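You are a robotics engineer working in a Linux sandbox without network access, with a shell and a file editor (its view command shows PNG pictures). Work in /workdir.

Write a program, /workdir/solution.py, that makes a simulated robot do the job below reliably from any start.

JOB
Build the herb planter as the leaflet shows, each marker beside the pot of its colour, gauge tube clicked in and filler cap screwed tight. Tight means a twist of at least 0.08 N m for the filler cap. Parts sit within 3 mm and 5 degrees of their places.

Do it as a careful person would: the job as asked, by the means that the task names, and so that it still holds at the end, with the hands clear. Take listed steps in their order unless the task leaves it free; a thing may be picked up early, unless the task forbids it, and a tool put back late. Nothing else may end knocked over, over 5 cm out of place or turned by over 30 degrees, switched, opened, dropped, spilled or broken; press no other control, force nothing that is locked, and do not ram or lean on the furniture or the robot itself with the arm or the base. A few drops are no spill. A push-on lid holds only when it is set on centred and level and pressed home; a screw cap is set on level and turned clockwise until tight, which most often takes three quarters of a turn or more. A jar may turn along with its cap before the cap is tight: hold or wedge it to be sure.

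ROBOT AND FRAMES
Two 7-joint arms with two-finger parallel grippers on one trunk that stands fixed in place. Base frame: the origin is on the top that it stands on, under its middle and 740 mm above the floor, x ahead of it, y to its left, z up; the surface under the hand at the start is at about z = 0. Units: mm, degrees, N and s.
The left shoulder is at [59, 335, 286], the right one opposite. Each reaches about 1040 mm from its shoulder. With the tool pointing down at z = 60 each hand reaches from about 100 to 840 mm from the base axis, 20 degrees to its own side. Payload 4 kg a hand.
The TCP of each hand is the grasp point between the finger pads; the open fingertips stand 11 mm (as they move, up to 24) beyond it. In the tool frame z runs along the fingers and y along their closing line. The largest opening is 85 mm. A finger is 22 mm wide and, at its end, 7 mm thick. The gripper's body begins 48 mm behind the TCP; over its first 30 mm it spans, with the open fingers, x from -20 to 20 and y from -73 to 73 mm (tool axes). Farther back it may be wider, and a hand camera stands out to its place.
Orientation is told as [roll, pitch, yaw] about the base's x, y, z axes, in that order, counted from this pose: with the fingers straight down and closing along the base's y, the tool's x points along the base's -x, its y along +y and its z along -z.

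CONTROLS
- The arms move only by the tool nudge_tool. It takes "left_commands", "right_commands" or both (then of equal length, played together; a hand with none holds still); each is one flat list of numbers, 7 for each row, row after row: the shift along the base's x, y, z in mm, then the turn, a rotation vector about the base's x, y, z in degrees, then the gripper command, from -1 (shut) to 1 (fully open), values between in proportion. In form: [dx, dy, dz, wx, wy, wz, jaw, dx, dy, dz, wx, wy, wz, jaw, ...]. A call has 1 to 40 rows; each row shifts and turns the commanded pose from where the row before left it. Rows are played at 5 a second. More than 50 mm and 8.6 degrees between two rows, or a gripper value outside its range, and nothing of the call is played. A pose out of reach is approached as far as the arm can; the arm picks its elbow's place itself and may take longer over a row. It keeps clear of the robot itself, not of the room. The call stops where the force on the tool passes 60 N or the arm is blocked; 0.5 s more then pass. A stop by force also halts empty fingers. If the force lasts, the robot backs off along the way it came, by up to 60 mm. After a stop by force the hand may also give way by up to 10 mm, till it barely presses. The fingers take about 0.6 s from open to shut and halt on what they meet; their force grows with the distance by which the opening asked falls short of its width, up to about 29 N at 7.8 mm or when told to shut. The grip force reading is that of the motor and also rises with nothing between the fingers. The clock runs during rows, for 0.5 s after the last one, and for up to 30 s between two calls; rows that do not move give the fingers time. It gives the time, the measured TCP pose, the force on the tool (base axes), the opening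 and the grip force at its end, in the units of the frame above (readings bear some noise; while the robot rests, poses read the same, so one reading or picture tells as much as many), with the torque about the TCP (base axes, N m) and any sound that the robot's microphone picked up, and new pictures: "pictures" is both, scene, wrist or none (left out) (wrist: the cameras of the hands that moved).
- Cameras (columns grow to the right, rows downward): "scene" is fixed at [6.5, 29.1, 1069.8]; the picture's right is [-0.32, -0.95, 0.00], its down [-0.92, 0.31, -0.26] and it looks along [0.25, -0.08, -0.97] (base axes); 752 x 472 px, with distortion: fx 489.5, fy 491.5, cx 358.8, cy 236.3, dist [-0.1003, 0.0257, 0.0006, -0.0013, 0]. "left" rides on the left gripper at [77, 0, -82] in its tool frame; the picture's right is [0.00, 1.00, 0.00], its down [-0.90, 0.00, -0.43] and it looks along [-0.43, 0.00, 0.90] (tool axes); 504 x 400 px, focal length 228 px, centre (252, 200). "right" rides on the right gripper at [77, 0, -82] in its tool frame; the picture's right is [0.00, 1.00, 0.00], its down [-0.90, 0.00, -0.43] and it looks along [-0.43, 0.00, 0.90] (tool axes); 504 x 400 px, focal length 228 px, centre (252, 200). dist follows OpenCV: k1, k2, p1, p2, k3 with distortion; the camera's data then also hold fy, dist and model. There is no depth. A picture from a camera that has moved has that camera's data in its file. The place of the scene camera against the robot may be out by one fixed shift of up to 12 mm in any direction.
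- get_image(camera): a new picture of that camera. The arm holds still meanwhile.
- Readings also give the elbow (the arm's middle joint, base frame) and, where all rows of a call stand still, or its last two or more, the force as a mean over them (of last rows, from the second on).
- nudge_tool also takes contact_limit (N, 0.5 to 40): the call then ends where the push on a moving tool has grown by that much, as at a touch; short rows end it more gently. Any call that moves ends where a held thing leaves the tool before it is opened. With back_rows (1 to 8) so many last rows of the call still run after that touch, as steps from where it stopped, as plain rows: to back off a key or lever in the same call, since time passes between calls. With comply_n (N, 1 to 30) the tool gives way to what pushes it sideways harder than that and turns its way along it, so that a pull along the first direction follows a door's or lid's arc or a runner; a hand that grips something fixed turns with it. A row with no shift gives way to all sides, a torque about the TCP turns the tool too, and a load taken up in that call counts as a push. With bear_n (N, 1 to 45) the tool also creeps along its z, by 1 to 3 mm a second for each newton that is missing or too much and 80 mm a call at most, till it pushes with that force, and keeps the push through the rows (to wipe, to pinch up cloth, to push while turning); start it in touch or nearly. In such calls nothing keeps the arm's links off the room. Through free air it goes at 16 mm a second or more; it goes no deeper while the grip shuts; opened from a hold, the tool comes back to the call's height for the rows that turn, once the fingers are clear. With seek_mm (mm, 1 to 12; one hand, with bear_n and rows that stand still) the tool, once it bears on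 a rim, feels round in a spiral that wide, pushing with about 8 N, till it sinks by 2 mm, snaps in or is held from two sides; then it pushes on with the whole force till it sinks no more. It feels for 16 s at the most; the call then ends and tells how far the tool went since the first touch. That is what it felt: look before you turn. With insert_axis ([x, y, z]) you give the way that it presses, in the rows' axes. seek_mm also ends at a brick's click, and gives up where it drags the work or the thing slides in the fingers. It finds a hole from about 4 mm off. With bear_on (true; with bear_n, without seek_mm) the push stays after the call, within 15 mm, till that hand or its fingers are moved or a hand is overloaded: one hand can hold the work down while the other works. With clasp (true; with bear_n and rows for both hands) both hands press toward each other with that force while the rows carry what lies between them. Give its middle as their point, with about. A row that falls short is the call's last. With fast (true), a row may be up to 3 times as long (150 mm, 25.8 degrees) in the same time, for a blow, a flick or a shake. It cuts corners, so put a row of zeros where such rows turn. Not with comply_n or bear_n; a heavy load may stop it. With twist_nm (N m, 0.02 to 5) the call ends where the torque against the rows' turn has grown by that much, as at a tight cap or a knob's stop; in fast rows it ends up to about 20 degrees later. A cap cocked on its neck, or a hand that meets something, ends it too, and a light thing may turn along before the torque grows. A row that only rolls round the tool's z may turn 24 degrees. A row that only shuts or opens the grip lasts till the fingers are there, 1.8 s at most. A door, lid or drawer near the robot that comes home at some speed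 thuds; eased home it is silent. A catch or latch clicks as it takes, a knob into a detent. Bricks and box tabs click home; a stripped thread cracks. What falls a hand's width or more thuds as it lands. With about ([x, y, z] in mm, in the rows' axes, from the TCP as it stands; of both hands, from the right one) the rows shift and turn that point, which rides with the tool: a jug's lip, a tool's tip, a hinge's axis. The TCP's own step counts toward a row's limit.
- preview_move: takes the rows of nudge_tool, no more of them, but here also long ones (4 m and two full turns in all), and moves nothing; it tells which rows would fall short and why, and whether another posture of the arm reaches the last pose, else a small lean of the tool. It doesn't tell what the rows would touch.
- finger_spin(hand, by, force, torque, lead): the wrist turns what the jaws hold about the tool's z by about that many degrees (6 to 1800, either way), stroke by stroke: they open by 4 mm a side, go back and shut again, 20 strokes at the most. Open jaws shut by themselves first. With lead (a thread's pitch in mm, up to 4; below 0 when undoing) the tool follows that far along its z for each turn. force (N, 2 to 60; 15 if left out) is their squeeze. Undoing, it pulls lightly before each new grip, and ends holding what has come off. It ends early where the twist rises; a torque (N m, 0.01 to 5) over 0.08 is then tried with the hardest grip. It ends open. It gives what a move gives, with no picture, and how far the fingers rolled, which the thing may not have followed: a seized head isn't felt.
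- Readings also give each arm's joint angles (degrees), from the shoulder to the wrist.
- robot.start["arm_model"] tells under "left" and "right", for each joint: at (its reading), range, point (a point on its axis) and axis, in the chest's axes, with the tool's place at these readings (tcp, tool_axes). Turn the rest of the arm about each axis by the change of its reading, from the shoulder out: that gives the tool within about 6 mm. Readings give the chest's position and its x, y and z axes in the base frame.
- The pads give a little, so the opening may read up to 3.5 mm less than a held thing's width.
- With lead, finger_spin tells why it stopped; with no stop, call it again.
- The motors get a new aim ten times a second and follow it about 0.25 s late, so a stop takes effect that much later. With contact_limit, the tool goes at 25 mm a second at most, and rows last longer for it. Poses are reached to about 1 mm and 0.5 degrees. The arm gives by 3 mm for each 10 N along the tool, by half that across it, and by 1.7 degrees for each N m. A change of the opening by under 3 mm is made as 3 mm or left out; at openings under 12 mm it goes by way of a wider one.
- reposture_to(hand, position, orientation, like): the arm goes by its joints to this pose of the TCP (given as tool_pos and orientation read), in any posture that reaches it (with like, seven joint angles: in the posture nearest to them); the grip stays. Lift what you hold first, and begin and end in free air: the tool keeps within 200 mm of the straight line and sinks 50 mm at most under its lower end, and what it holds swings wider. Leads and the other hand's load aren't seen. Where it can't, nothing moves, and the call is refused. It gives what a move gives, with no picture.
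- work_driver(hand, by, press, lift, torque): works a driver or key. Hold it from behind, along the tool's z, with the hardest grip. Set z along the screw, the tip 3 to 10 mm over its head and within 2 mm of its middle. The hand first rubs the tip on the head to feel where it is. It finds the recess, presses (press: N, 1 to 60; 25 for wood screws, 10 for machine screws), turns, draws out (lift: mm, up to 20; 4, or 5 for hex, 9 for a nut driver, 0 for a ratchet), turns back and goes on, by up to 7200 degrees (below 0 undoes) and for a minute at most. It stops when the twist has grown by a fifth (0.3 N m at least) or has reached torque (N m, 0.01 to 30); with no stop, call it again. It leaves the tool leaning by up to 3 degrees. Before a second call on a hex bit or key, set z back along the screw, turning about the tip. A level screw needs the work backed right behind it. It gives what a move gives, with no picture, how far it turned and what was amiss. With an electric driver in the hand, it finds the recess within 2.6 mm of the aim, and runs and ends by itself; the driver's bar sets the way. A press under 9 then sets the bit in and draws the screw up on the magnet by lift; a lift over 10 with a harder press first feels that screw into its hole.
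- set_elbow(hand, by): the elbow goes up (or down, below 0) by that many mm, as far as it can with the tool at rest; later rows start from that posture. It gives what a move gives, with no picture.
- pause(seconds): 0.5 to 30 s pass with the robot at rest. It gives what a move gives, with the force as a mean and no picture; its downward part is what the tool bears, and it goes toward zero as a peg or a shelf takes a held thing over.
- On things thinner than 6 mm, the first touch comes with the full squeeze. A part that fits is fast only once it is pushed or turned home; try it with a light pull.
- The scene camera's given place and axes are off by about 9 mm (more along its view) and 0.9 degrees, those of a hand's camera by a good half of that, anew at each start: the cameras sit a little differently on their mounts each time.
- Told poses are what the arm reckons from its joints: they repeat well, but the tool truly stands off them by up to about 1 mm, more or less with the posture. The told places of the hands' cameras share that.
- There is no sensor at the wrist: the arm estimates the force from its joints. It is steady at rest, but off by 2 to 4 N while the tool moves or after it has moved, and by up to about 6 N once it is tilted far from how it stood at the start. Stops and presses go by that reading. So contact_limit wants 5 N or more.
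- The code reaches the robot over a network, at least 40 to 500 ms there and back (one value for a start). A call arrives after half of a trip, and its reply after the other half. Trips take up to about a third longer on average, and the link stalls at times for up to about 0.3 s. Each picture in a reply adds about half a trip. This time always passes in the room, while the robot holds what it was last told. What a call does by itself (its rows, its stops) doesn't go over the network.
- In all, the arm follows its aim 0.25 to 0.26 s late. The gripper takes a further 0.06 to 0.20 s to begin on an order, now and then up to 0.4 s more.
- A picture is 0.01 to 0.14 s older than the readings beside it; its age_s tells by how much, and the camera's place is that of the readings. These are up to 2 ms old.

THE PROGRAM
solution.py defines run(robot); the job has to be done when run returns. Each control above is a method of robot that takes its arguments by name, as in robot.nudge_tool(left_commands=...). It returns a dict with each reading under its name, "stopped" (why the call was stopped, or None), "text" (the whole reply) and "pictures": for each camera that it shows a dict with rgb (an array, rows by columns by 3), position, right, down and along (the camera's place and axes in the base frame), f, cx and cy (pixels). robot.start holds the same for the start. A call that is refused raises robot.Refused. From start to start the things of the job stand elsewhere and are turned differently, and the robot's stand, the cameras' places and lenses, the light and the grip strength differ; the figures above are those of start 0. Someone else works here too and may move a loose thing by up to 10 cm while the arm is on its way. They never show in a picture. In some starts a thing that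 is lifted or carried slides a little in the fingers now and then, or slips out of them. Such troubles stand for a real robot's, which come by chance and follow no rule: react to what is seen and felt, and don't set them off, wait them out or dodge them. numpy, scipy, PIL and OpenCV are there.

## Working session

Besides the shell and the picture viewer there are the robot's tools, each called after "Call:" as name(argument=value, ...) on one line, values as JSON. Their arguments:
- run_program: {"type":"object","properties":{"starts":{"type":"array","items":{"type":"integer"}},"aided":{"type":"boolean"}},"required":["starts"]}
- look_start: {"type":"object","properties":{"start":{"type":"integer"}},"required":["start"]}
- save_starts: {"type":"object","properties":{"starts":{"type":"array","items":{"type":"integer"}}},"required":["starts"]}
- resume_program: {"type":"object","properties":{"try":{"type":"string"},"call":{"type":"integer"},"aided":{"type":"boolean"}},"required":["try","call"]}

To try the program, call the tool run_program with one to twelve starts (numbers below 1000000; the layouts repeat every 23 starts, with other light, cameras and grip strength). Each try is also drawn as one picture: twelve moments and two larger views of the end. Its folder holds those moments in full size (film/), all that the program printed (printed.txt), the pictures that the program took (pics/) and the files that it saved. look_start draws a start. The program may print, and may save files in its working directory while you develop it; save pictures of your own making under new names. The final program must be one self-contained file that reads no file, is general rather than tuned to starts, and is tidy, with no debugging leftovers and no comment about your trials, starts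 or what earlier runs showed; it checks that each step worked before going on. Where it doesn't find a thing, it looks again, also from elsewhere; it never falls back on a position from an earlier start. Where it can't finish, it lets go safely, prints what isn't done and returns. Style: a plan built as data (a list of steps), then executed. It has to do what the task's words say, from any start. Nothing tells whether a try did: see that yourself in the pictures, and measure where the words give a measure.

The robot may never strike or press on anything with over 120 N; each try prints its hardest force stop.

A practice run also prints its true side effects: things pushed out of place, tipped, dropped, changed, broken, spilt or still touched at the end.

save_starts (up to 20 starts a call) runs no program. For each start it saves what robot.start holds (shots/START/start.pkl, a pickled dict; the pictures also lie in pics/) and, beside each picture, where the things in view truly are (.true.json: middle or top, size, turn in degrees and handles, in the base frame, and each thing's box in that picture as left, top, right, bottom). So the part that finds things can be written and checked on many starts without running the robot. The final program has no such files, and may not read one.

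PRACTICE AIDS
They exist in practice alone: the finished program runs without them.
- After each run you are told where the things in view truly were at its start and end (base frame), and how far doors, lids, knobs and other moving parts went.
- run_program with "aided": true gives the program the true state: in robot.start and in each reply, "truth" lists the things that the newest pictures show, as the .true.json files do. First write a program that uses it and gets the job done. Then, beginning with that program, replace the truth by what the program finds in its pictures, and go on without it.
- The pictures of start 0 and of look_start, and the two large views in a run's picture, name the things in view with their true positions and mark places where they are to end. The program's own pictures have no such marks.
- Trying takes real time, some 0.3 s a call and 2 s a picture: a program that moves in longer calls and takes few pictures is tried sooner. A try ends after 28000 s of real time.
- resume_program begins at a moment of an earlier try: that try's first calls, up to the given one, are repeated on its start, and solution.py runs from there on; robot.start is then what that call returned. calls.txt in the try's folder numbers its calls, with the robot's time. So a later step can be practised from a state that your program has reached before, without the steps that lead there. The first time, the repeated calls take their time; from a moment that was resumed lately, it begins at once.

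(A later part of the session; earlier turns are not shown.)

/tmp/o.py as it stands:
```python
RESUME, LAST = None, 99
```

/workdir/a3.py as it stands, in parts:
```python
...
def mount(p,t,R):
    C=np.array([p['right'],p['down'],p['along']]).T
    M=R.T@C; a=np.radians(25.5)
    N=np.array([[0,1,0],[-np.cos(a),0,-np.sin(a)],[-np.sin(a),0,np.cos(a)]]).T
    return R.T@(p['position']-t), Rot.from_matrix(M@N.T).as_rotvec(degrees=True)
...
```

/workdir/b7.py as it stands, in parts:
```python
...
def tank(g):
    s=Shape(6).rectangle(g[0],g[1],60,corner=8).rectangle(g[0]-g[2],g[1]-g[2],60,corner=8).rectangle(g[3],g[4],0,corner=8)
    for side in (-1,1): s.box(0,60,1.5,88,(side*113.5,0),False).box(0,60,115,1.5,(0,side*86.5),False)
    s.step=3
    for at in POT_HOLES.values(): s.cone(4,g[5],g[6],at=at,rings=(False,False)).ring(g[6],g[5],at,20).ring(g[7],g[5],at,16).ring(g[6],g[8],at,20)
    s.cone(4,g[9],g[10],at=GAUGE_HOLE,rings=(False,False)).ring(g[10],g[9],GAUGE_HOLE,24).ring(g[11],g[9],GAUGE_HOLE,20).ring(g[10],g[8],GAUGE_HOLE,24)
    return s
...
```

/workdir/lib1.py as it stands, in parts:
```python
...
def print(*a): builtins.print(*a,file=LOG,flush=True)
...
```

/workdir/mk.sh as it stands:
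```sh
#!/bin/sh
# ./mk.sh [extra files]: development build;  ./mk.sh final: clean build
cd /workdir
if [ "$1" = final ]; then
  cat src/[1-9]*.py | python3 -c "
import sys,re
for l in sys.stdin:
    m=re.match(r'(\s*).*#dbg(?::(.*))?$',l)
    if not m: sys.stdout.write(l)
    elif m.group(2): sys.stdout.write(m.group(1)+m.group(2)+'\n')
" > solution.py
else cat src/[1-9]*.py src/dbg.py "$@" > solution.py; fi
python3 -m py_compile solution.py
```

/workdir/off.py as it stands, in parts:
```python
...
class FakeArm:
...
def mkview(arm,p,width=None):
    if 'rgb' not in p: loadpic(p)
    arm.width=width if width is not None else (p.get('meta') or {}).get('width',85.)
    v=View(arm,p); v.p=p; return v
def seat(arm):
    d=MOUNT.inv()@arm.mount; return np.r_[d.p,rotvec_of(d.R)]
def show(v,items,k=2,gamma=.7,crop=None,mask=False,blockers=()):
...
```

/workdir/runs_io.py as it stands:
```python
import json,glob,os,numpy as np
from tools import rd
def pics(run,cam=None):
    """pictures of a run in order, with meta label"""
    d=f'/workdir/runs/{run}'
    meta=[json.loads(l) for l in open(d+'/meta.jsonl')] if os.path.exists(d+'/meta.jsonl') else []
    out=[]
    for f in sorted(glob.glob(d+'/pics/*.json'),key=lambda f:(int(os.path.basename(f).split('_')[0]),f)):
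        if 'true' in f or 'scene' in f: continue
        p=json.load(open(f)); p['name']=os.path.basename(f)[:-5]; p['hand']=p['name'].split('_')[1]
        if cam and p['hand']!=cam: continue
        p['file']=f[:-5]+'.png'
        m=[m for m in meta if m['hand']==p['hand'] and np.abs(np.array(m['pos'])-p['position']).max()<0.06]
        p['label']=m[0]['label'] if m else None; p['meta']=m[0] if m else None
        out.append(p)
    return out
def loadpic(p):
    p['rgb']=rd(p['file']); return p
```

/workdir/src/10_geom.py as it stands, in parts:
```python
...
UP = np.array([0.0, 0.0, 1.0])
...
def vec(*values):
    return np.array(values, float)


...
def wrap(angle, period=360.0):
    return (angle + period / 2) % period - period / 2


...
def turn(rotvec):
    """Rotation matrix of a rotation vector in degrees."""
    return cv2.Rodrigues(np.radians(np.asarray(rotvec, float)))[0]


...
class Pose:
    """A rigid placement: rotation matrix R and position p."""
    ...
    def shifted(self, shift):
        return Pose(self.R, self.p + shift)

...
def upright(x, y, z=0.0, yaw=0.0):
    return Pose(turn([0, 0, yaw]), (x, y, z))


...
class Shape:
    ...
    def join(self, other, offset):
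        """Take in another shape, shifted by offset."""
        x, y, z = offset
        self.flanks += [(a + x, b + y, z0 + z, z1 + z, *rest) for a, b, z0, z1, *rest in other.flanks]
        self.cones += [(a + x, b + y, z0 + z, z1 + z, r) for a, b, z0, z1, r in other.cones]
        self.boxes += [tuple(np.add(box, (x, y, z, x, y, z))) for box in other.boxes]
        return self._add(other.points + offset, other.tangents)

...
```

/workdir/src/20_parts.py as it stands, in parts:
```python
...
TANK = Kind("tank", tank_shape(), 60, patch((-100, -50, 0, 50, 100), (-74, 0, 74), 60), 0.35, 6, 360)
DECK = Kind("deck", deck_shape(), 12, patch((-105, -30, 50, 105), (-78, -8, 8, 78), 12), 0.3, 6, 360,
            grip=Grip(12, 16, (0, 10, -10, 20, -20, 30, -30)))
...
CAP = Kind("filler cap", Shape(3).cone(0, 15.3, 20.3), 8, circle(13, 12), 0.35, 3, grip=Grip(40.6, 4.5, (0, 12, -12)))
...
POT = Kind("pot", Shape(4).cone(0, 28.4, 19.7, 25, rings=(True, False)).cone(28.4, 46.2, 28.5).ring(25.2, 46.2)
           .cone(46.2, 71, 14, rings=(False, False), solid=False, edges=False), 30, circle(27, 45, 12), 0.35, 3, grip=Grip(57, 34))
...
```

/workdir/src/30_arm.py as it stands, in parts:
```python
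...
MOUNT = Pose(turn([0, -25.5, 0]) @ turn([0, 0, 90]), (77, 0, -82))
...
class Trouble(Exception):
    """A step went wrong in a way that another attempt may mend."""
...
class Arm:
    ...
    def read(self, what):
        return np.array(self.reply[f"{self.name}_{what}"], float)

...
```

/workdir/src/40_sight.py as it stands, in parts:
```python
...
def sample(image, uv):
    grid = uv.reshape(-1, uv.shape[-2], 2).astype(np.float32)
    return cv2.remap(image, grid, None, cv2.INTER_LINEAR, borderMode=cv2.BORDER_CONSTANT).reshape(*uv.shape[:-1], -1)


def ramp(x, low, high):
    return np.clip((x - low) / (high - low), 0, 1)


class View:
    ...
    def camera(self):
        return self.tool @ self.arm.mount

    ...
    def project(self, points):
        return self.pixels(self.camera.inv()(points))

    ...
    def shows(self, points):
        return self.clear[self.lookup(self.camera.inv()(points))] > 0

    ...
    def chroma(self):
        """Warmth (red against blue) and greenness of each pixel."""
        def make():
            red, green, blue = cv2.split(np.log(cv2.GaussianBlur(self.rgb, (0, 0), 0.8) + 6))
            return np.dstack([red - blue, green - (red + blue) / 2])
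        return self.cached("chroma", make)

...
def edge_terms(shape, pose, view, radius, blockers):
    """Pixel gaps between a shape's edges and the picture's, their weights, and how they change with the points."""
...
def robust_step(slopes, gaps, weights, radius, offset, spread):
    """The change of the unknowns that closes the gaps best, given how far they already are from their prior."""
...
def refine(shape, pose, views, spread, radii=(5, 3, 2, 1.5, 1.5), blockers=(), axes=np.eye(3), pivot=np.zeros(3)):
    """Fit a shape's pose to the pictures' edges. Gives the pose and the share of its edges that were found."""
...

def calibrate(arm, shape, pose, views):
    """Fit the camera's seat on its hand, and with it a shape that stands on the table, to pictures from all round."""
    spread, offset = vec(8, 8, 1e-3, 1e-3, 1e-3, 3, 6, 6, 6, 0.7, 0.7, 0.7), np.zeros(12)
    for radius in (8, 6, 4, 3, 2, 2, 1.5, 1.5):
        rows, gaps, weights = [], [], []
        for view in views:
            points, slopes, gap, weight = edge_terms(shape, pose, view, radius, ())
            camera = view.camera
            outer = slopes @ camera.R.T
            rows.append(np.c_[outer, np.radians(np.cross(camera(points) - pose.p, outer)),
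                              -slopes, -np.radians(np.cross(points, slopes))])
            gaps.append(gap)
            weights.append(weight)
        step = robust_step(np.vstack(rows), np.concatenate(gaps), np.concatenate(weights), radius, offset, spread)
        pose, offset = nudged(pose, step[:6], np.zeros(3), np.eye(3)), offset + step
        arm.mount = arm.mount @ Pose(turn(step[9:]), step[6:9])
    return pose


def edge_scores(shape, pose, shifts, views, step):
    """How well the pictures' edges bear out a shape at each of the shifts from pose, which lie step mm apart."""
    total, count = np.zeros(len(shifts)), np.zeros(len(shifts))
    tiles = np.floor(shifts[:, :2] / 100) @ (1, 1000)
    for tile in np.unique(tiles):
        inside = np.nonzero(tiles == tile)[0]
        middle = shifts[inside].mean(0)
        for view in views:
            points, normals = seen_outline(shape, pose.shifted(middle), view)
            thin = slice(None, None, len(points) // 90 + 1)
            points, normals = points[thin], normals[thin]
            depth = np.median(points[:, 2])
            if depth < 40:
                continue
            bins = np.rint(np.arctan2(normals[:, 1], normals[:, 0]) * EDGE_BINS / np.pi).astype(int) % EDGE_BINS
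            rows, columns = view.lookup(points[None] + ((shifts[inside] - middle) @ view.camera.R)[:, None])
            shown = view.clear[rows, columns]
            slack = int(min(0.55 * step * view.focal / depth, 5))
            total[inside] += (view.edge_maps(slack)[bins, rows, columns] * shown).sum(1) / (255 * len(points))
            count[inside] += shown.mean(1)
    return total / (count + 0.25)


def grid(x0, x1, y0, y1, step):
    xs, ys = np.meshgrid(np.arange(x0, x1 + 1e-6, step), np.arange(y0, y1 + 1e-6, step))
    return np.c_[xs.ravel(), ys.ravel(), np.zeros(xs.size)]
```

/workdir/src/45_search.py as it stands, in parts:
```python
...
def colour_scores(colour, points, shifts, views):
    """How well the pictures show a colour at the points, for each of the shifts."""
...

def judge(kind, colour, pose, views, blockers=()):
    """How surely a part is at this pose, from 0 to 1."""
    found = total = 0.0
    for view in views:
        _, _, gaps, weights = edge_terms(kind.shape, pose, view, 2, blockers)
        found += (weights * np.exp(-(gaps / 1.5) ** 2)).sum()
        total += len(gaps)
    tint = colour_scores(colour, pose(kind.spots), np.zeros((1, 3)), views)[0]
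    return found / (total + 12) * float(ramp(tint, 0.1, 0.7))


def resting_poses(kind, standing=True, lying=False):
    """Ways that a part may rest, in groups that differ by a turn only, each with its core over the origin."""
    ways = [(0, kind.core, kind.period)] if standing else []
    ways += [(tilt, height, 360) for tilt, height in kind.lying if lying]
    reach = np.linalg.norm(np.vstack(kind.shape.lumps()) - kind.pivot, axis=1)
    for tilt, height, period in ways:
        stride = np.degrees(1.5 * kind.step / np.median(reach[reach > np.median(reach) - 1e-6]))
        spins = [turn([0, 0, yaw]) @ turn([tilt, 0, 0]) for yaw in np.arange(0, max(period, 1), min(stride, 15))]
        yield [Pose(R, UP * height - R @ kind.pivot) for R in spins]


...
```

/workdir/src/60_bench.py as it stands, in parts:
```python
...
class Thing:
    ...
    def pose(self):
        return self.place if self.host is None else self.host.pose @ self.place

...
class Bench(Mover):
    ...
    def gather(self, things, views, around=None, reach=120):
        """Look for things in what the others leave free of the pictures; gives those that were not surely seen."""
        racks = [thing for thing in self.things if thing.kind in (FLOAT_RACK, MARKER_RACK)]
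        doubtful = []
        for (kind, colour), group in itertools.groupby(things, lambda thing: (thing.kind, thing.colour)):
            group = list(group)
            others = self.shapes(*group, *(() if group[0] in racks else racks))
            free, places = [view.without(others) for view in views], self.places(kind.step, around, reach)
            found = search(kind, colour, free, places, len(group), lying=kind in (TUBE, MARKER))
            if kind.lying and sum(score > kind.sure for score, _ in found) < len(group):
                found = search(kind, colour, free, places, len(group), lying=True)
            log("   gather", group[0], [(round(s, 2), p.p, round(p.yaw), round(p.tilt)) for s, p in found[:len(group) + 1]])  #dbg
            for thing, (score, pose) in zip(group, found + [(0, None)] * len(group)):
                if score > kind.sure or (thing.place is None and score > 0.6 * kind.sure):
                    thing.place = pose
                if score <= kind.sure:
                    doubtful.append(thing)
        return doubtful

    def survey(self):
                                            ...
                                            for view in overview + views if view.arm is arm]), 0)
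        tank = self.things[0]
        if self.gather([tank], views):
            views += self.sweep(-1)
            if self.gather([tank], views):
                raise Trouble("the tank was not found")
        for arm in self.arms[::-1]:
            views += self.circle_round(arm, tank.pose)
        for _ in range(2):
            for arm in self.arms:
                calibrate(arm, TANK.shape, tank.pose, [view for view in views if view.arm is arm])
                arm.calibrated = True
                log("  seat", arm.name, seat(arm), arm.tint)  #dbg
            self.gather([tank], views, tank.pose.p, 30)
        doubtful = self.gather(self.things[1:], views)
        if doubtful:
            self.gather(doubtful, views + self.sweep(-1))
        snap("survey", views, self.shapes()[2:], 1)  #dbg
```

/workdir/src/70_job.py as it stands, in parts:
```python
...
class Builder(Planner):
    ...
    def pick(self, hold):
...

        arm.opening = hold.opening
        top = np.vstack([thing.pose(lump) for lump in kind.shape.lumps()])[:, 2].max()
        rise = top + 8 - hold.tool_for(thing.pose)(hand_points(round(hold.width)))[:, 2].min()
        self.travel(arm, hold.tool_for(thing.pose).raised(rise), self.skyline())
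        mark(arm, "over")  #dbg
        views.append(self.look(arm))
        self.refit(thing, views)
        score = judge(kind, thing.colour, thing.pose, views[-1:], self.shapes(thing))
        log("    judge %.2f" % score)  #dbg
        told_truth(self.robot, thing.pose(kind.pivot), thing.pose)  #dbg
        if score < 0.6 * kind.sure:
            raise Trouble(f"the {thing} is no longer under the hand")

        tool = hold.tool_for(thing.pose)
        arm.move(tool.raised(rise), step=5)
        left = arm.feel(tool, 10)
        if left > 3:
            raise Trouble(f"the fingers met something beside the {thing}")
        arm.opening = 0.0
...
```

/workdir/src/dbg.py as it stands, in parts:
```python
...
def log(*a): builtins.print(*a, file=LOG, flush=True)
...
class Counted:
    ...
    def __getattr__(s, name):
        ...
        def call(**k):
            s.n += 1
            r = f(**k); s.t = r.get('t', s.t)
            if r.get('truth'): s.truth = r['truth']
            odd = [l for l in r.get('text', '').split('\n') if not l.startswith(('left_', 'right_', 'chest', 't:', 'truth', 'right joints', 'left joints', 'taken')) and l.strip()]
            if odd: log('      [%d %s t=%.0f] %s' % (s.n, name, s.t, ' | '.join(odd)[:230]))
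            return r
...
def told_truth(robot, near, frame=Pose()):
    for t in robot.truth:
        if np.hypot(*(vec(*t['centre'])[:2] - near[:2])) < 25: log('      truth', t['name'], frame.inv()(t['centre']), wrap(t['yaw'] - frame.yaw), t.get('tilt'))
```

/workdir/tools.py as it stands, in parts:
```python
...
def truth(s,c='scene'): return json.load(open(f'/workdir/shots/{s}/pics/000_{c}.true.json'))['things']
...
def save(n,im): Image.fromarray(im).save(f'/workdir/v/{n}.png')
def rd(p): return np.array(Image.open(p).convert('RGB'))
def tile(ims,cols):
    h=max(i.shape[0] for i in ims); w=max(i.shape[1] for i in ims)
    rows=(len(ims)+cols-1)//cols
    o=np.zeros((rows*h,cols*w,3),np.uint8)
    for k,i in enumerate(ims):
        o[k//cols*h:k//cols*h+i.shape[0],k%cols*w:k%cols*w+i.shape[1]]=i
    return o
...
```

```bash
cd /workdir && cut -c1-250 runs/013_start0/log.txt; ls runs/013_start0; wc -l src/*.py
```

```text
   gather tank [(0.53, array([ 309. , -196.9,    1. ]), -90, 0), (0.35, array([ 309.1, -138.5,    2.1]), 90, 0)]
  seat right [ 3.  -3.8  0.9 -0.7 -0.5  0.4] [0.4 0.1]
  seat left [-6.   3.5 -9.3  0.3  0.7  0.7] [0.3 0.1]
   gather tank [(0.38, array([ 308. , -191.8,   -1.5]), -91, 0)]
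  seat right [ 4.4  1.   4.9 -0.6 -0.2  0.4] [0.4 0.1]
  seat left [ -2.5   2.7 -10.9   0.1   0.1   0. ] [0.3 0.1]
   gather tank [(0.57, array([ 306.6, -187.9,   -1.9]), -91, 0)]
   gather deck [(0.81, array([ 197.3, -537.2,   -2.7]), 8, 0), (0.54, array([ 137.7, -545.5,   -3. ]), -172, 0)]
   gather float rack [(0.71, array([ 425.8, -549.1,   -0.9]), 99, 0), (0.56, array([ 431. , -584.1,   -0.2]), 99, 0)]
   gather marker rack [(0.68, array([468.1, 129.4,  -0.9]), 90, 0), (0.52, array([467.8, 187.2,  -0.6]), 90, 0)]
   gather green pot [(0.64, array([358.4, -13.9,  -1.1]), 0, 0)]
   gather purple pot [(0.76, array([137.7, 124.9,   1. ]), 0, 0)]
   gather yellow pot [(0.73, array([112.9, -72.6,  -1.3]), 0, 0)]
   gather orange pot [(0.74, array([358.3, 113.9,  -0.9]), 0, 0)]
   gather filler cap [(0.69, array([ 446.5, -121.9,   -2.6]), 0, 0)]
   gather float [(0.74, array([ 435. , -608.7,    2.4]), 0, 0)]
   gather dome [(0.6, array([222.2, 181.5,   0.5]), 0, 0), (0.57, array([379.9, 297.7,   0.8]), 0, 0), (0.56, array([204.5,  20.3,  -0.5]), 0, 0), (0.53, array([553.7, 160.4,  -0.1]), 0, 0), (0.4, array([ 615.7, -392.3,    0.4]), 0, 0)]
   gather gauge tube [(0.49, array([ 469.8, -208.4,   12.6]), -69, 95), (0.36, array([ 551.5, -408. ,   -1.9]), 0, 0)]
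   gather green marker [(0.64, array([445.2,  69.6,  -0.6]), -3, 0), (0.2, array([446.4,  63.8,   6.3]), 157, 94)]
   gather purple marker [(0.67, array([467.6, 208.5,   3.4]), 90, 0)]
   gather yellow marker [(0.6, array([449.6, -41.2,  -1.3]), 178, 0)]
   gather orange marker [(0.72, array([402.5, 207.5,  -0.4]), 94, 0)]
   gather wick [(0.6, array([ 565.2, -535.9,   -0.3]), 0, 0), (0.57, array([ 454.4, -387.9,   -1.4]), 0, 0), (0.55, array([ 364.8, -363.8,   -1.2]), 0, 0), (0.31, array([ 122.3, -226.7,    0. ]), 0, 0), (0.28, array([ 709. , -401.6,   -0.1]), 0, 0)]
STEP 0 wick call 51 t 164 cpu 50
   right cost 0.73 at [ 565.2 -535.9   -0.3] lean 12 opening 32.0
   gather wick [(0.62, array([ 563.2, -532.6,    0.1]), 0, 0), (0.21, array([ 642.9, -607.8,    0.4]), 0, 0)]
    refit wick 2 support 0.69 moved [-0.2  0.3 -0.7 -0.   0.  -0. ] z -0.5
    judge 0.64
      truth wick [-0.  -1.7 23.5] 101.0 0
    shut on 12.0 left 0.2 [-0.7 -0.  -0.9  0.1 -0.  -0.2]
    in hand support 0.42 shift in tool [ 0.7 -0.1  0.9] [-0.1  0.   0.2]
    goal cost 0.09 rise 18 [ 25.9  33.2   0.  119.8 -21.3  32.7 127. ]
    held 0.42 / 0.49 width 12.0 [-0.4 -0.1  0.1] [ 0.  -1.3  0. ]
    refit tank 1 support 0.60 moved [-0.3 -1.   0.8 -0.  -0.   0.8] z -1.0
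    held 0.30 / 0.36 width 12.0 [ 0.8 -0.1 -1.8] [0.  1.5 0. ]
    refit tank 2 support 0.57 moved [ 0.1 -0.  -0.  -0.   0.   0.1] z -1.0
      [65 nudge_tool t=223] stopped in row 4 (right hand): the force on the tool changed by as much as was asked; the commanded pose now lies on the row's line, as far along as the tool got
    lowered [0. 0. 0.] left 12.1 off [  2.   -0.2 -11.9  -0.1  -0.1  -0.1] F [ 0.3 -0.6 -0.1]
      [67 nudge_tool t=226] stopped in row 4 (right hand): the force on the tool changed by as much as was asked; the commanded pose now lies on the row's line, as far along as the tool got
    lowered [1.2 0.  0. ] left 12.1 off [  2.5   0.5 -11.8  -0.1  -0.1  -0.1] F [ 0.4 -1.6 -0.6]
      [69 nudge_tool t=230] stopped in row 7 (right hand): the force on the tool changed by as much as was asked; the commanded pose now lies on the row's line, as far along as the tool got
    lowered [-1.2  0.   0. ] left 0.2 off [ 0.3 -0.5 -0.1  0.4  0.2  0.1] F [-0.3  0.3 -0.3]
    open T 0.32
    check support 0.56 judge 0.52 [-2.   0.7 -0.1  0.1 -0.2 -0. ] felt [-0.5  1.8  0.2  0.3  0.4  0. ]
      truth wick [-69.6  39.4  28. ] -107.98944257456066 0
STEP 1 wick call 71 t 234 cpu 51
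   right cost 0.83 at [ 454.4 -387.9   -1.4] lean 12 opening 32.0
   gather wick [(0.63, array([ 452.8, -384.4,    0. ]), 0, 0), (0.2, array([ 507. , -401.1,   -0.1]), 0, 0)]
    refit wick 2 support 0.64 moved [ 0.  -0.1 -0.5 -0.  -0.   0. ] z -0.4
    judge 0.14
      truth wick [ 0.2 -1.5 23.4] -138.0 0
  TROUBLE the wick is no longer under the hand
STEP 1 wick call 76 t 244 cpu 51
   right cost 0.66 at [ 452.8 -384.5   -0.4] lean 12 opening 32.0
   gather wick [(0.57, array([ 453. , -384.8,   -0.5]), 0, 0), (0.11, array([ 508.5, -401.6,   -0. ]), 0, 0)]
    refit wick 2 support 0.62 moved [-0.  -0.  -0.9 -0.   0.  -0. ] z -1.4
    judge 0.16
      truth wick [ 0.  -1.2 24.4] -137.99999999999997 0
  TROUBLE the wick is no longer under the hand
calls.txt
film
film.png
log.txt
meta.jsonl
ov001_survey.jpg
ov002_survey.jpg
ov003_survey.jpg
ov004_survey.jpg
ov005_survey.jpg
ov006_survey.jpg
ov007_survey.jpg
ov008_survey.jpg
ov009_survey.jpg
ov010_survey.jpg
ov011_survey.jpg
ov012_survey.jpg
ov013_survey.jpg
ov014_survey.jpg
ov015_survey.jpg
ov016_survey.jpg
ov017_survey.jpg
ov018_refit_wick.jpg
ov019_shut_wick.jpg
ov020_refit_tank.jpg
ov021_refit_tank.jpg
ov022_after_wick.jpg
ov023_refit_wick.jpg
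ov024_refit_wick.jpg
pics
printed.txt
solution.py
state00.pkl
state01.pkl
  185 src/10_geom.py
  109 src/20_parts.py
  143 src/30_arm.py
   34 src/35_hand.py
  246 src/40_sight.py
   66 src/45_search.py
  119 src/50_room.py
   13 src/55_table.py
  139 src/60_bench.py
  111 src/65_grasp.py
  207 src/70_job.py
   27 src/80_plan.py
   42 src/dbg.py
   35 src/x_high.py
   48 src/x_mech.py
   14 src/x_mech2.py
   29 src/x_mechlib.py
   31 src/x_run.py
   40 src/x_survey.py
   36 src/x_survey2.py
 1674 total
```

```bash
cd /workdir && cat > ov.py <<'E'
import sys,glob
from tools import *
run=sys.argv[1]; fs=[]
for a in sys.argv[2:]:
    if a.startswith('-'): continue
    fs+=sorted(glob.glob(f'runs/{run}/ov{int(a):03d}*' if a.isdigit() else f'runs/{run}/ov*{a}*'))
ims=[rd(f) for f in fs]
def centre(im,sz):
    m=(im[...,0]>200)&(im[...,1]<70)&(im[...,2]<70); ys,xs=np.nonzero(m)
    c=(np.median(xs),np.median(ys)) if len(xs) else (im.shape[1]/2,im.shape[0]/2)
    return cv2.getRectSubPix(im,(sz,sz),c)
crop=[int(a[2:]) for a in sys.argv if a.startswith('-c')]; cols=[int(a[2:]) for a in sys.argv if a.startswith('-n')]; sc=[float(a[2:]) for a in sys.argv if a.startswith('-s')]
if crop: ims=[centre(i,crop[0]) for i in ims]
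else: ims=[i[:int(i.shape[0]*.85)] for i in ims]
if sc: ims=[cv2.resize(i,None,fx=sc[0],fy=sc[0],interpolation=cv2.INTER_AREA if sc[0]<1 else cv2.INTER_CUBIC) for i in ims]
ims=[cv2.putText(i.copy(),f.split('/')[-1][2:-4],(3,12),0,.42,(255,255,0),1) for i,f in zip(ims,fs)]
save('a',tile(ims,cols[0] if cols else 3))
E
python3 ov.py 013_start0 10 11 12 13 14 15 16 17 4
```

```text
(no output)
```

View /workdir/v/a.png

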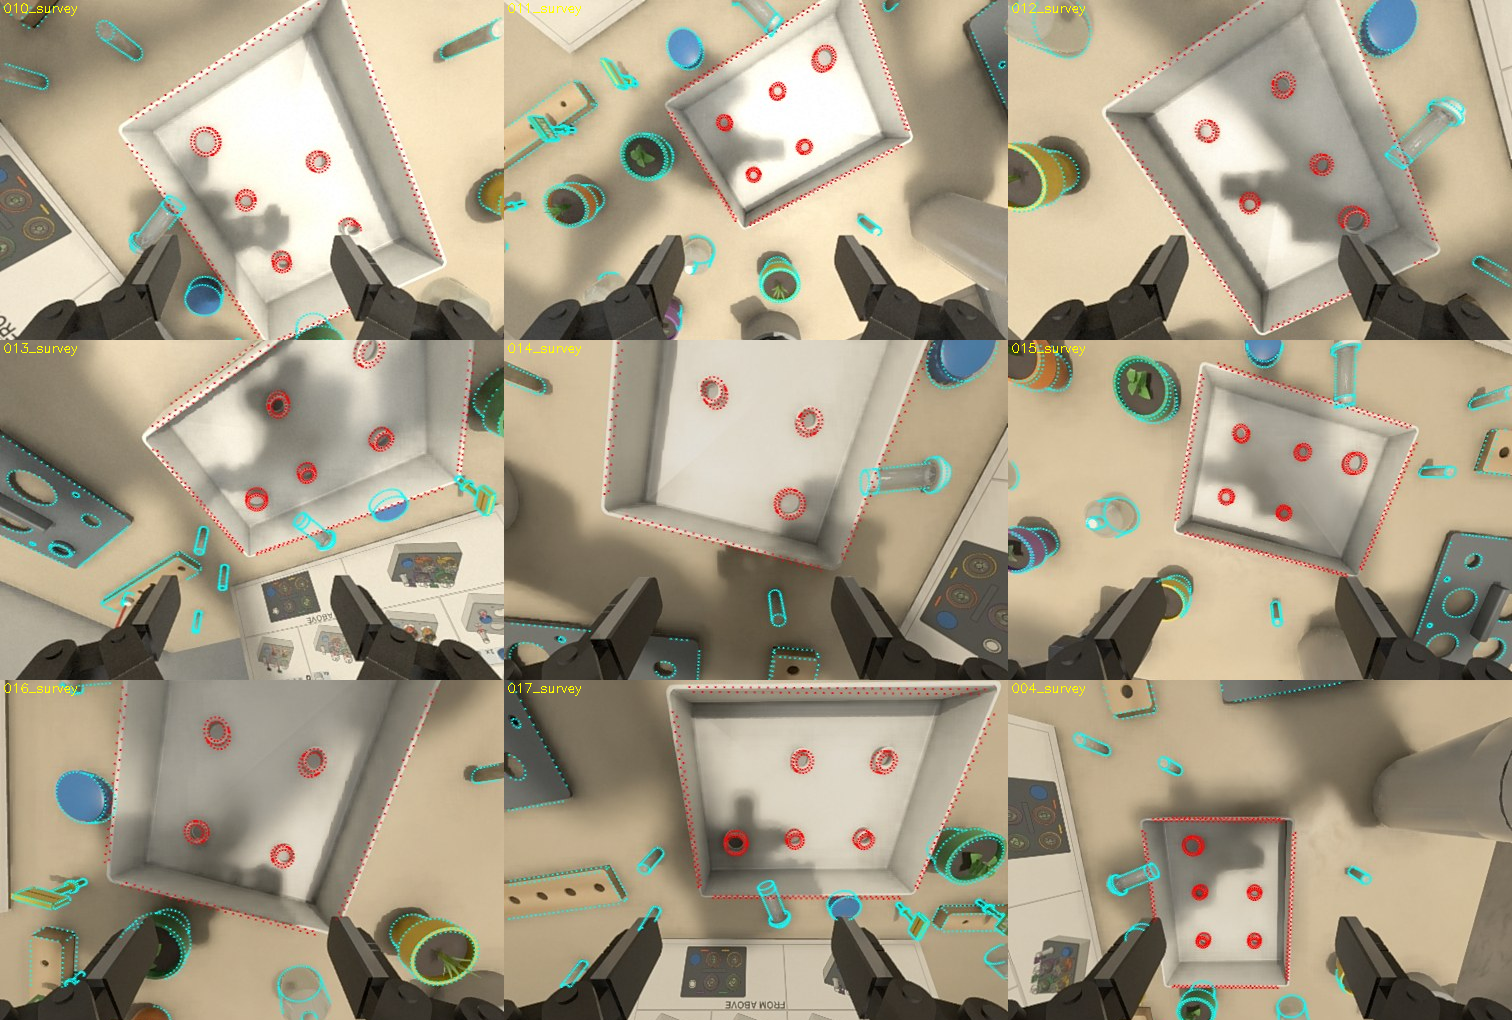

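```bash
cd /workdir && python3 - <<'E'
p='/workdir/src/40_sight.py'; s=open(p).read()
old=s[s.index("def calibrate(arm"):s.index("def edge_scores(")]
s=s.replace(old,'')
s+='''

# ---------------------------------------------------------------- where the cameras truly sit

def seat_roughly(arm, kind, pose, views):
    """Shift the camera on its hand until the pictures agree on where a large thing stands; gives that pose."""
    shifts = np.vstack([grid(-21, 21, -21, 21, 3) + UP * z for z in range(-15, 16, 5)])
    rows, gaps, weights, turns = [], [], [], []
    for view in views:
        if view.shows(pose(kind.spots)).mean() > 0.5:
            start = pose.shifted(shifts[edge_scores(kind.shape, pose, shifts, [view], 4).argmax()])
            own, support = refine(kind.shape, start, [view], (4, 4, 4, 0, 0, 2))
            rows.append(np.c_[-view.camera.R, np.eye(3)[:, :2]])
            gaps.append(own.p - pose.p * (1, 1, 0))
            weights += [support ** 2] * 3
            turns.append(wrap(own.yaw - pose.yaw))
    if len(rows) < 2:
        raise Trouble(f"the {arm.name} camera has not seen enough of the {kind.name}")
    step = robust_step(np.vstack(rows), np.concatenate(gaps), np.array(weights), 20, np.zeros(5), np.full(5, 10.0))
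    arm.mount, arm.calibrated = arm.mount.shifted(arm.mount.R @ step[:3]), True
    return upright(*pose.p[:2] + step[3:], 0, pose.yaw + np.median(turns))


def seat_finely(arm, placed_shapes, views, radii):
    """Fit the camera's seat on its hand together with shapes that stand on the table; gives their poses."""
    shapes, poses = map(list, zip(*placed_shapes))
    spread = vec(4, 4, 4, 0.7, 0.7, 0.7, *[4, 4, 2] * len(shapes))
    offset = np.zeros(len(spread))
    for radius in radii:
        rows, gaps, weights = [], [], []
        for view, (i, shape) in itertools.product(views, enumerate(shapes)):
            others = [placed for k, placed in enumerate(placed_shapes) if k != i]
            points, slopes, gap, weight = edge_terms(shape, poses[i], view, radius, others)
            outer = slopes @ view.camera.R.T
            row = np.zeros((len(gap), len(spread)))
            row[:, :6] = -np.c_[slopes, np.radians(np.cross(points, slopes))]
            row[:, 6 + 3 * i:9 + 3 * i] = np.c_[outer[:, :2], np.radians(np.cross(view.camera(points) - poses[i].p, outer)[:, 2])]
            rows.append(row)
            gaps.append(gap)
            weights.append(weight)
        step = robust_step(np.vstack(rows), np.concatenate(gaps), np.concatenate(weights), radius, offset, spread)
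        offset += step
        arm.mount = arm.mount @ Pose(turn(step[3:6]), step[:3])
        poses = [upright(*pose.p[:2] + change[:2], 0, pose.yaw + change[2]) for pose, change in zip(poses, step[6:].reshape(-1, 3))]
    return poses
'''
open(p,'w').write(s)
E
cat > c1.py <<'E'
from off import *
def load_views(run,labels=('visit','survey','calib')):
    arms={h:FakeArm(h) for h in ('right','left')}; vs=[]
    for h,a in arms.items():
        vs+=[mkview(a,p,85.) for p in pics(run,h) if p['label'] in labels]
        g=grid(100,480,-400,300,10); a.tint=np.median(np.vstack([sample(v.chroma(),v.project(g)[None])[0][v.shows(g)] for v in vs if v.arm is a]),0)
    return arms,vs
if __name__=='__main__':
  rng=np.random.default_rng(0)
  for run in sys.argv[1:]:
    T=truth(int(run.split('start')[1])); tk=[t for t in T if 'tank' in t['name']][0]
    arms,vs=load_views(run); print(run,tk['centre'],tk['yaw'])
    for h,a in arms.items():
      mine=[v for v in vs if v.arm is a]
      for k in range(3):
        a.mount=MOUNT; a.calibrated=False
        for v in mine: v.cache.pop(('clear',True),None)
        T0=upright(*(np.array(tk['centre'][:2])+rng.uniform(-9,9,2)),0,tk['yaw']+rng.uniform(-1.5,1.5))
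        t0=time.time(); P=seat_roughly(a,TANK,T0,mine); s0=seat(a)
        P2,=seat_finely(a,[(TANK.shape,P)],mine,(4,3,3,2,2,1.5,1.5)); s1=seat(a)
        print('  ',h,s0[:3],P.p[:2],'%.1f'%P.yaw,'|',s1,P2.p[:2],'%.2f'%P2.yaw,'%.2f %.1fs'%(judge(TANK,'pale',P2,mine),time.time()-t0))
      pl=[(TANK.shape,P2)]+[({'planter deck':DECK}.get(t['name'],POT).shape,upright(*t['centre'][:2],0,t['yaw'])) for t in T if 'pot' in t['name'] or 'deck' in t['name']]
      t0=time.time(); ps=seat_finely(a,pl,mine,(3,2,2,1.5,1.5))
      print('   all',seat(a),ps[0].p[:2],'%.2f'%ps[0].yaw,[(p.p-q.p)[:2].round(1).tolist() for p,(_,q) in zip(ps[1:],pl[1:])],'%.1fs'%(time.time()-t0))
E
python3 c1.py 013_start0 012_start0 012_start17 012_start4
```

```text
013_start0 [305.0, -188.0, 30.0] -90.0
   right [5.14 5.73 4.56] [ 304.88 -188.3 ] -89.6 | [ 5.02  3.28  4.16 -0.51 -0.06  0.42] [ 304.81 -188.18] -89.95 0.75 0.5s
   right [5.14 5.74 4.54] [ 304.85 -188.27] -89.6 | [ 5.02  3.28  4.16 -0.51 -0.06  0.42] [ 304.81 -188.18] -89.94 0.75 0.3s
   right [4.98 5.44 4.41] [ 305.03 -188.6 ] -89.6 | [ 5.02  3.26  4.16 -0.52 -0.06  0.42] [ 304.81 -188.18] -89.94 0.75 0.3s
   all [ 4.88  3.16  4.11 -0.54 -0.04  0.45] [ 304.81 -188.17] -89.97 [[-0.3, -0.8], [-0.3, 0.1], [-0.2, 0.8], [-0.2, 0.1], [-0.1, 0.2]] 0.4s
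   left [ -1.92   3.04 -12.75] [ 305.37 -188.41] -90.1 | [ -1.9    3.05 -12.46   0.03  -0.     0.07] [ 305.32 -188.44] -90.09 0.74 0.3s
   left [ -1.57   3.11 -12.91] [ 305.53 -188.59] -90.0 | [ -1.89   3.05 -12.46   0.03  -0.     0.07] [ 305.32 -188.44] -90.10 0.74 0.2s
   left [ -1.58   3.1  -12.92] [ 305.46 -188.51] -90.0 | [ -1.89   3.05 -12.46   0.03  -0.     0.07] [ 305.32 -188.44] -90.10 0.74 0.2s
   all [ -2.43   2.82 -12.34  -0.03   0.15  -0.02] [ 305.29 -188.48] -89.96 [[-0.4, -0.6], [0.0, -0.5], [0.5, -0.3], [0.5, -0.2], [0.1, -0.9]] 0.3s
012_start0 [305.0, -188.0, 30.0] -90.0
   right [4.9  5.67 4.28] [ 305.13 -188.24] -89.6 | [ 4.48  3.57  4.35 -0.48  0.04  0.48] [ 304.85 -188.12] -89.95 0.74 0.4s
   right [5.07 5.79 4.58] [ 304.9  -188.11] -89.5 | [ 4.49  3.55  4.34 -0.49  0.04  0.48] [ 304.85 -188.12] -89.95 0.74 0.3s
   right [5.03 5.92 4.6 ] [ 305.01 -188.05] -89.5 | [ 4.49  3.57  4.35 -0.48  0.04  0.48] [ 304.85 -188.12] -89.95 0.74 0.3s
   all [ 4.58  3.33  4.32 -0.53  0.02  0.46] [ 304.86 -188.12] -89.93 [[-0.4, -0.8], [-0.4, -0.0], [-0.5, 1.0], [-0.1, 0.1], [0.0, 1.0]] 0.5s
   left [ -1.53   3.03 -12.89] [ 305.45 -188.21] -90.0 | [ -2.32   3.14 -12.52   0.06   0.05   0.18] [ 305.21 -188.48] -90.21 0.76 0.2s
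   left [ -1.87   2.89 -12.53] [ 305.23 -188.49] -90.1 | [ -2.31   3.14 -12.52   0.06   0.05   0.18] [ 305.21 -188.49] -90.21 0.76 0.2s
   left [ -1.59   2.76 -12.16] [ 305.48 -188.7 ] -90.0 | [ -2.32   3.14 -12.52   0.06   0.05   0.18] [ 305.21 -188.48] -90.21 0.76 0.2s
   all [ -2.6    2.86 -12.48  -0.01   0.15   0.07] [ 305.21 -188.49] -90.08 [[-0.8, -0.2], [0.3, -0.6], [0.8, -0.3], [0.5, 0.1], [0.3, -1.0]] 0.3s
012_start17 [290.0, 56.0, 30.0] 172.0
   right [-3.71  1.91 -2.95] [290.7   56.06] 172.2 | [-3.91  0.62 -3.56 -0.34  0.03  0.06] [290.73  55.9 ] 172.18 0.65 0.3s
   right [-3.71  1.92 -2.96] [290.69  56.03] 172.2 | [-3.92  0.62 -3.56 -0.34  0.03  0.06] [290.73  55.9 ] 172.18 0.65 0.2s
   right [-3.55  1.46 -3.11] [291.21  56.04] 172.2 | [-3.92  0.61 -3.56 -0.35  0.03  0.06] [290.73  55.9 ] 172.18 0.65 0.2s
   all [-4.53  1.17 -3.35 -0.21  0.16  0.12] [290.76  55.91] 172.15 [[0.3, -0.3], [1.3, 0.0], [0.3, -0.0], [1.0, 0.2], [1.2, 2.7]] 0.4s
   left [ 2.36  1.16 -6.67] [291.46  57.38] 172.2 | [ 3.33  1.31 -6.82  0.05 -0.2  -0.07] [291.42  57.21] 172.22 0.76 0.4s
   left [ 2.35  1.13 -6.73] [291.43  57.36] 172.2 | [ 3.33  1.31 -6.82  0.05 -0.2  -0.07] [291.42  57.21] 172.22 0.76 0.3s
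   left [ 2.24  1.25 -6.55] [291.49  57.57] 172.2 | [ 3.33  1.3  -6.82  0.05 -0.2  -0.07] [291.42  57.21] 172.22 0.76 0.3s
   all [ 3.25  1.19 -6.73  0.04 -0.17 -0.11] [291.45  57.2 ] 172.27 [[1.6, 0.7], [1.0, 0.8], [0.9, 0.6], [1.4, 1.3], [0.8, 0.6]] 0.4s
012_start4 [286.0, -201.0, 30.0] -97.0
   right [ 1.44 -2.33  9.89] [ 286.26 -200.3 ] -97.0 | [ 2.41 -0.53 10.11  0.38 -0.19  0.28] [ 285.94 -200.3 ] -97.28 0.76 0.5s
   right [ 1.72 -2.15  9.9 ] [ 285.96 -200.26] -97.0 | [ 2.4  -0.53 10.11  0.38 -0.19  0.28] [ 285.94 -200.3 ] -97.28 0.76 0.4s
   right [ 1.62 -2.05  9.86] [ 286.06 -200.26] -97.0 | [ 2.41 -0.53 10.12  0.38 -0.19  0.28] [ 285.94 -200.3 ] -97.28 0.76 0.3s
   all [ 2.26 -0.51 10.17  0.39 -0.15  0.25] [ 285.93 -200.3 ] -97.25 [[-0.4, 0.4], [0.4, 0.9], [0.0, 0.8], [-0.6, 1.1], [0.1, 0.2]] 0.5s
   left [-1.77 -2.99  6.81] [ 285.91 -199.74] -97.2 | [-4.08 -2.44  7.4   0.1   0.49 -0.29] [ 285.28 -199.91] -96.85 0.70 0.3s
   left [-2.09 -3.28  7.22] [ 285.85 -199.35] -97.3 | [-4.55 -2.06  7.47  0.18  0.83 -1.12] [ 285.26 -199.9 ] -95.95 0.71 0.2s
   left [-2.41 -2.83  7.28] [ 285.25 -199.86] -97.3 | [-3.37 -3.05  7.2  -0.06 -0.08  1.17] [ 285.27 -199.9 ] -98.43 0.71 0.2s
   all [-3.08 -3.67  7.05 -0.23 -0.01  0.66] [ 285.27 -199.88] -97.93 [[-4.5, 1.1], [-1.3, 1.3], [0.8, -0.2], [1.2, 1.3], [-1.0, 1.0]] 0.3s
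```

```bash
cd /workdir && python3 ov.py 013_start0 18 19 20 21 22 23 -s0.5
```

```text
(no output)
```

View /workdir/v/a.png

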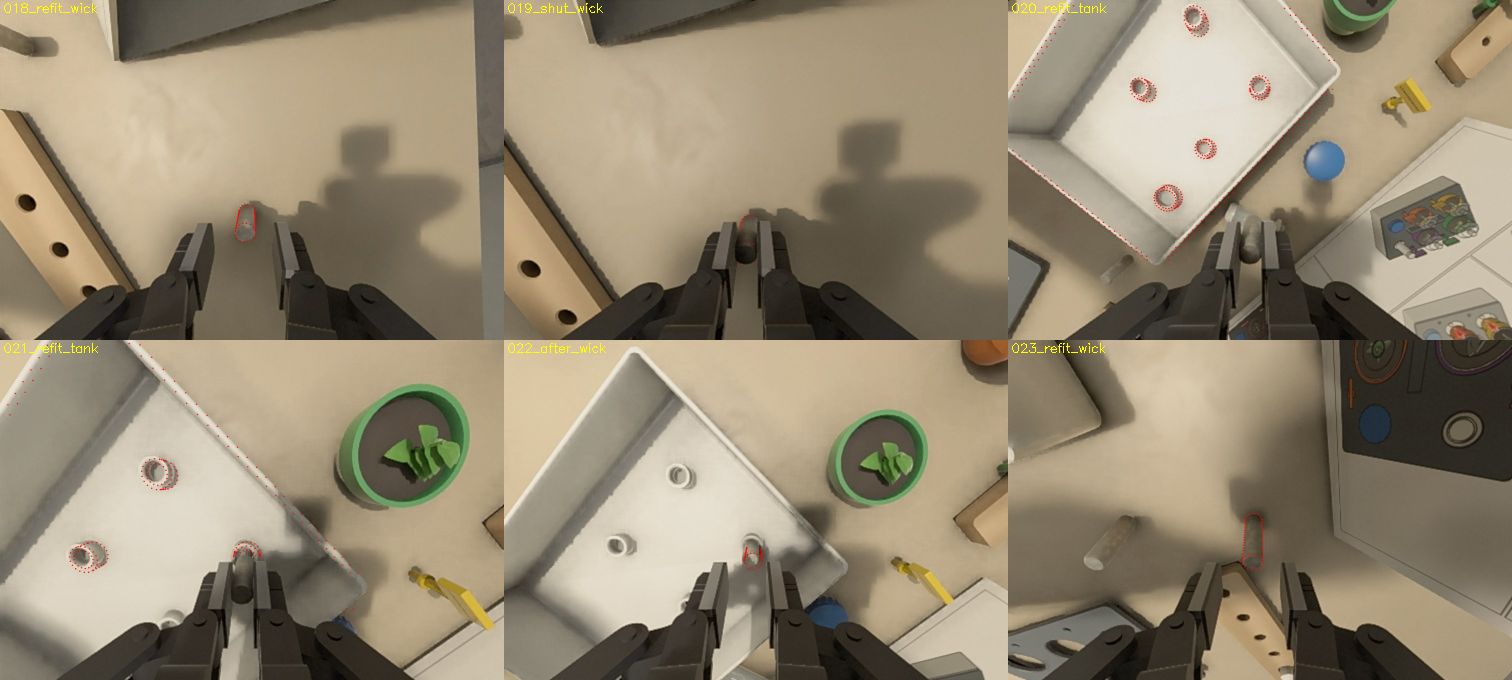

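```bash
cd /workdir && python3 - <<'E'
p='/workdir/src/60_bench.py'; s=open(p).read()
old=s[s.index("        for _ in range(2):\n            for arm in self.arms:"):s.index("        if doubtful:")]
new='''        own = {arm: [view for view in views if view.arm is arm] for arm in self.arms}
        for arm in self.arms:
            tank.place = seat_roughly(arm, TANK, tank.pose, own[arm])
            tank.place, = seat_finely(arm, [(TANK.shape, tank.pose)], own[arm], (4, 3, 3, 2, 2, 1.5))
            log("  seat", arm.name, seat(arm), arm.tint)  #dbg
        large = [thing for thing in self.things if thing.kind in (TANK, DECK, POT, CAP)]
        unseen = self.gather(large, views)
        for arm in self.arms:
            seat_finely(arm, [(thing.kind.shape, upright(*thing.pose.p[:2], 0, thing.pose.yaw)) for thing in large
                              if thing not in unseen and thing.pose.tilt < 30], own[arm], (4, 3, 3, 2, 2, 2, 1.5, 1.5))
            log("  seat", arm.name, seat(arm))  #dbg
        doubtful = self.gather([thing for thing in self.things if thing in unseen or thing not in large], views)
'''
s=s.replace(old,new)
s=s.replace("[(round(s, 2), p.p, round(p.yaw), round(p.tilt)) for s, p in found[:len(group) + 1]]","' | '.join('%.2f %s %.0f %.0f' % (s, p.p, p.yaw, p.tilt) for s, p in found[:len(group) + 1])")
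open(p,'w').write(s)
p='/workdir/src/45_search.py'; s=open(p).read()
old=s[s.index("def judge("):s.index("def resting_poses(")]
new='''def edge_share(shape, pose, views, blockers=()):
    """The share of a shape's edges that the pictures show."""
    found = total = 0.0
    for view in views:
        _, _, gaps, weights = edge_terms(shape, pose, view, 2, blockers)
        found += (weights * np.exp(-(gaps / 1.5) ** 2)).sum()
        total += len(gaps)
    return found / (total + 12)


def judge(kind, colour, pose, views, blockers=()):
    """How surely a part is at this pose, from 0 to 1."""
    tint = colour_scores(colour, pose(kind.spots), np.zeros((1, 3)), views)[0]
    return edge_share(kind.shape, pose, views, blockers) * float(ramp(tint, 0.1, 0.7))


'''
s=s.replace(old,new); open(p,'w').write(s)
p='/workdir/src/70_job.py'; s=open(p).read()
s=s.replace("score = judge(kind, thing.colour, thing.pose, views[-1:], self.shapes(thing))","score = edge_share(kind.shape, thing.pose, views[-1:], self.shapes(thing))")
s=s.replace("if score < 0.6 * kind.sure:","if score < 0.15:")
open(p,'w').write(s)
p='/workdir/src/dbg.py'; s=open(p).read()
s=s.replace("' | '.join(odd)[:230]","' | '.join(odd).replace(\"the force on the tool changed by as much as was asked; the commanded pose now lies on the row's line, as far along as the tool got\", 'TOUCH')[:230]")
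s=s.replace("wrap(t['yaw'] - frame.yaw)","round(wrap(t['yaw'] - frame.yaw))")
open(p,'w').write(s)
E
./mk.sh src/x_run.py /tmp/o.py
```

```text
(no output)
```

Call:
run_program(starts=[0], aided=true)

```text
start 0: the program did not end by itself; ended at 18046 s after 10991 calls; force stops 0; side effects: none; picture: runs/014_start0/film.png
truly, at the start (base frame, mm): planter tank middle [305.0, -188.0, 30.0], turned -90.0 degrees; planter deck middle [197.0, -535.0, 16.0], turned 8.0 degrees; wick middle [453.0, -386.0, 23.0], turned -138.0 degrees; green herb pot middle [358.0, -13.0, 36.0], turned -30.0 degrees; clear dome middle [221.0, 182.0, 29.0], turned 4.0 degrees; green marker middle [445.0, 70.0, 28.0], turned -3.0 degrees; wick middle [122.0, -226.0, 23.0], turned -168.0 degrees; purple herb pot middle [136.0, 125.0, 36.0], turned -27.0 degrees; clear dome middle [380.0, 299.0, 29.0], turned 30.0 degrees; purple marker middle [467.0, 209.0, 33.0], turned -90.0 degrees; wick middle [364.0, -363.0, 23.0], turned -104.0 degrees; yellow herb pot middle [112.0, -72.0, 36.0], turned -11.0 degrees; clear dome middle [554.0, 161.0, 29.0], turned 1.0 degrees; yellow marker middle [449.0, -41.0, 28.0], turned -2.0 degrees; wick middle [563.0, -534.0, 23.0], turned 101.0 degrees; orange herb pot middle [358.0, 115.0, 36.0], turned -37.0 degrees
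truly, at the end (base frame, mm): planter tank middle [305.0, -191.0, 30.0], turned -90.0 degrees; planter deck middle [304.0, -190.0, 69.0], turned -90.0 degrees; wick middle [264.0, -121.0, 27.0], turned -94.0 degrees; green herb pot middle [358.0, -13.0, 36.0], turned -30.0 degrees; clear dome middle [221.0, 182.0, 29.0], turned 4.0 degrees; green marker middle [445.0, 70.0, 28.0], turned -3.0 degrees; wick middle [265.0, -201.0, 27.0], turned -139.0 degrees; purple herb pot middle [136.0, 125.0, 36.0], turned -27.0 degrees; clear dome middle [380.0, 299.0, 29.0], turned 30.0 degrees; purple marker middle [467.0, 209.0, 33.0], turned -90.0 degrees; wick middle [344.0, -121.0, 27.0], turned -119.0 degrees; yellow herb pot middle [112.0, -72.0, 36.0], turned -11.0 degrees; clear dome middle [554.0, 161.0, 29.0], turned 1.0 degrees; yellow marker middle [449.0, -41.0, 28.0], turned -2.0 degrees; wick middle [345.0, -201.0, 27.0], turned 117.0 degrees; orange herb pot middle [358.0, 115.0, 36.0], turned -37.0 degrees
```

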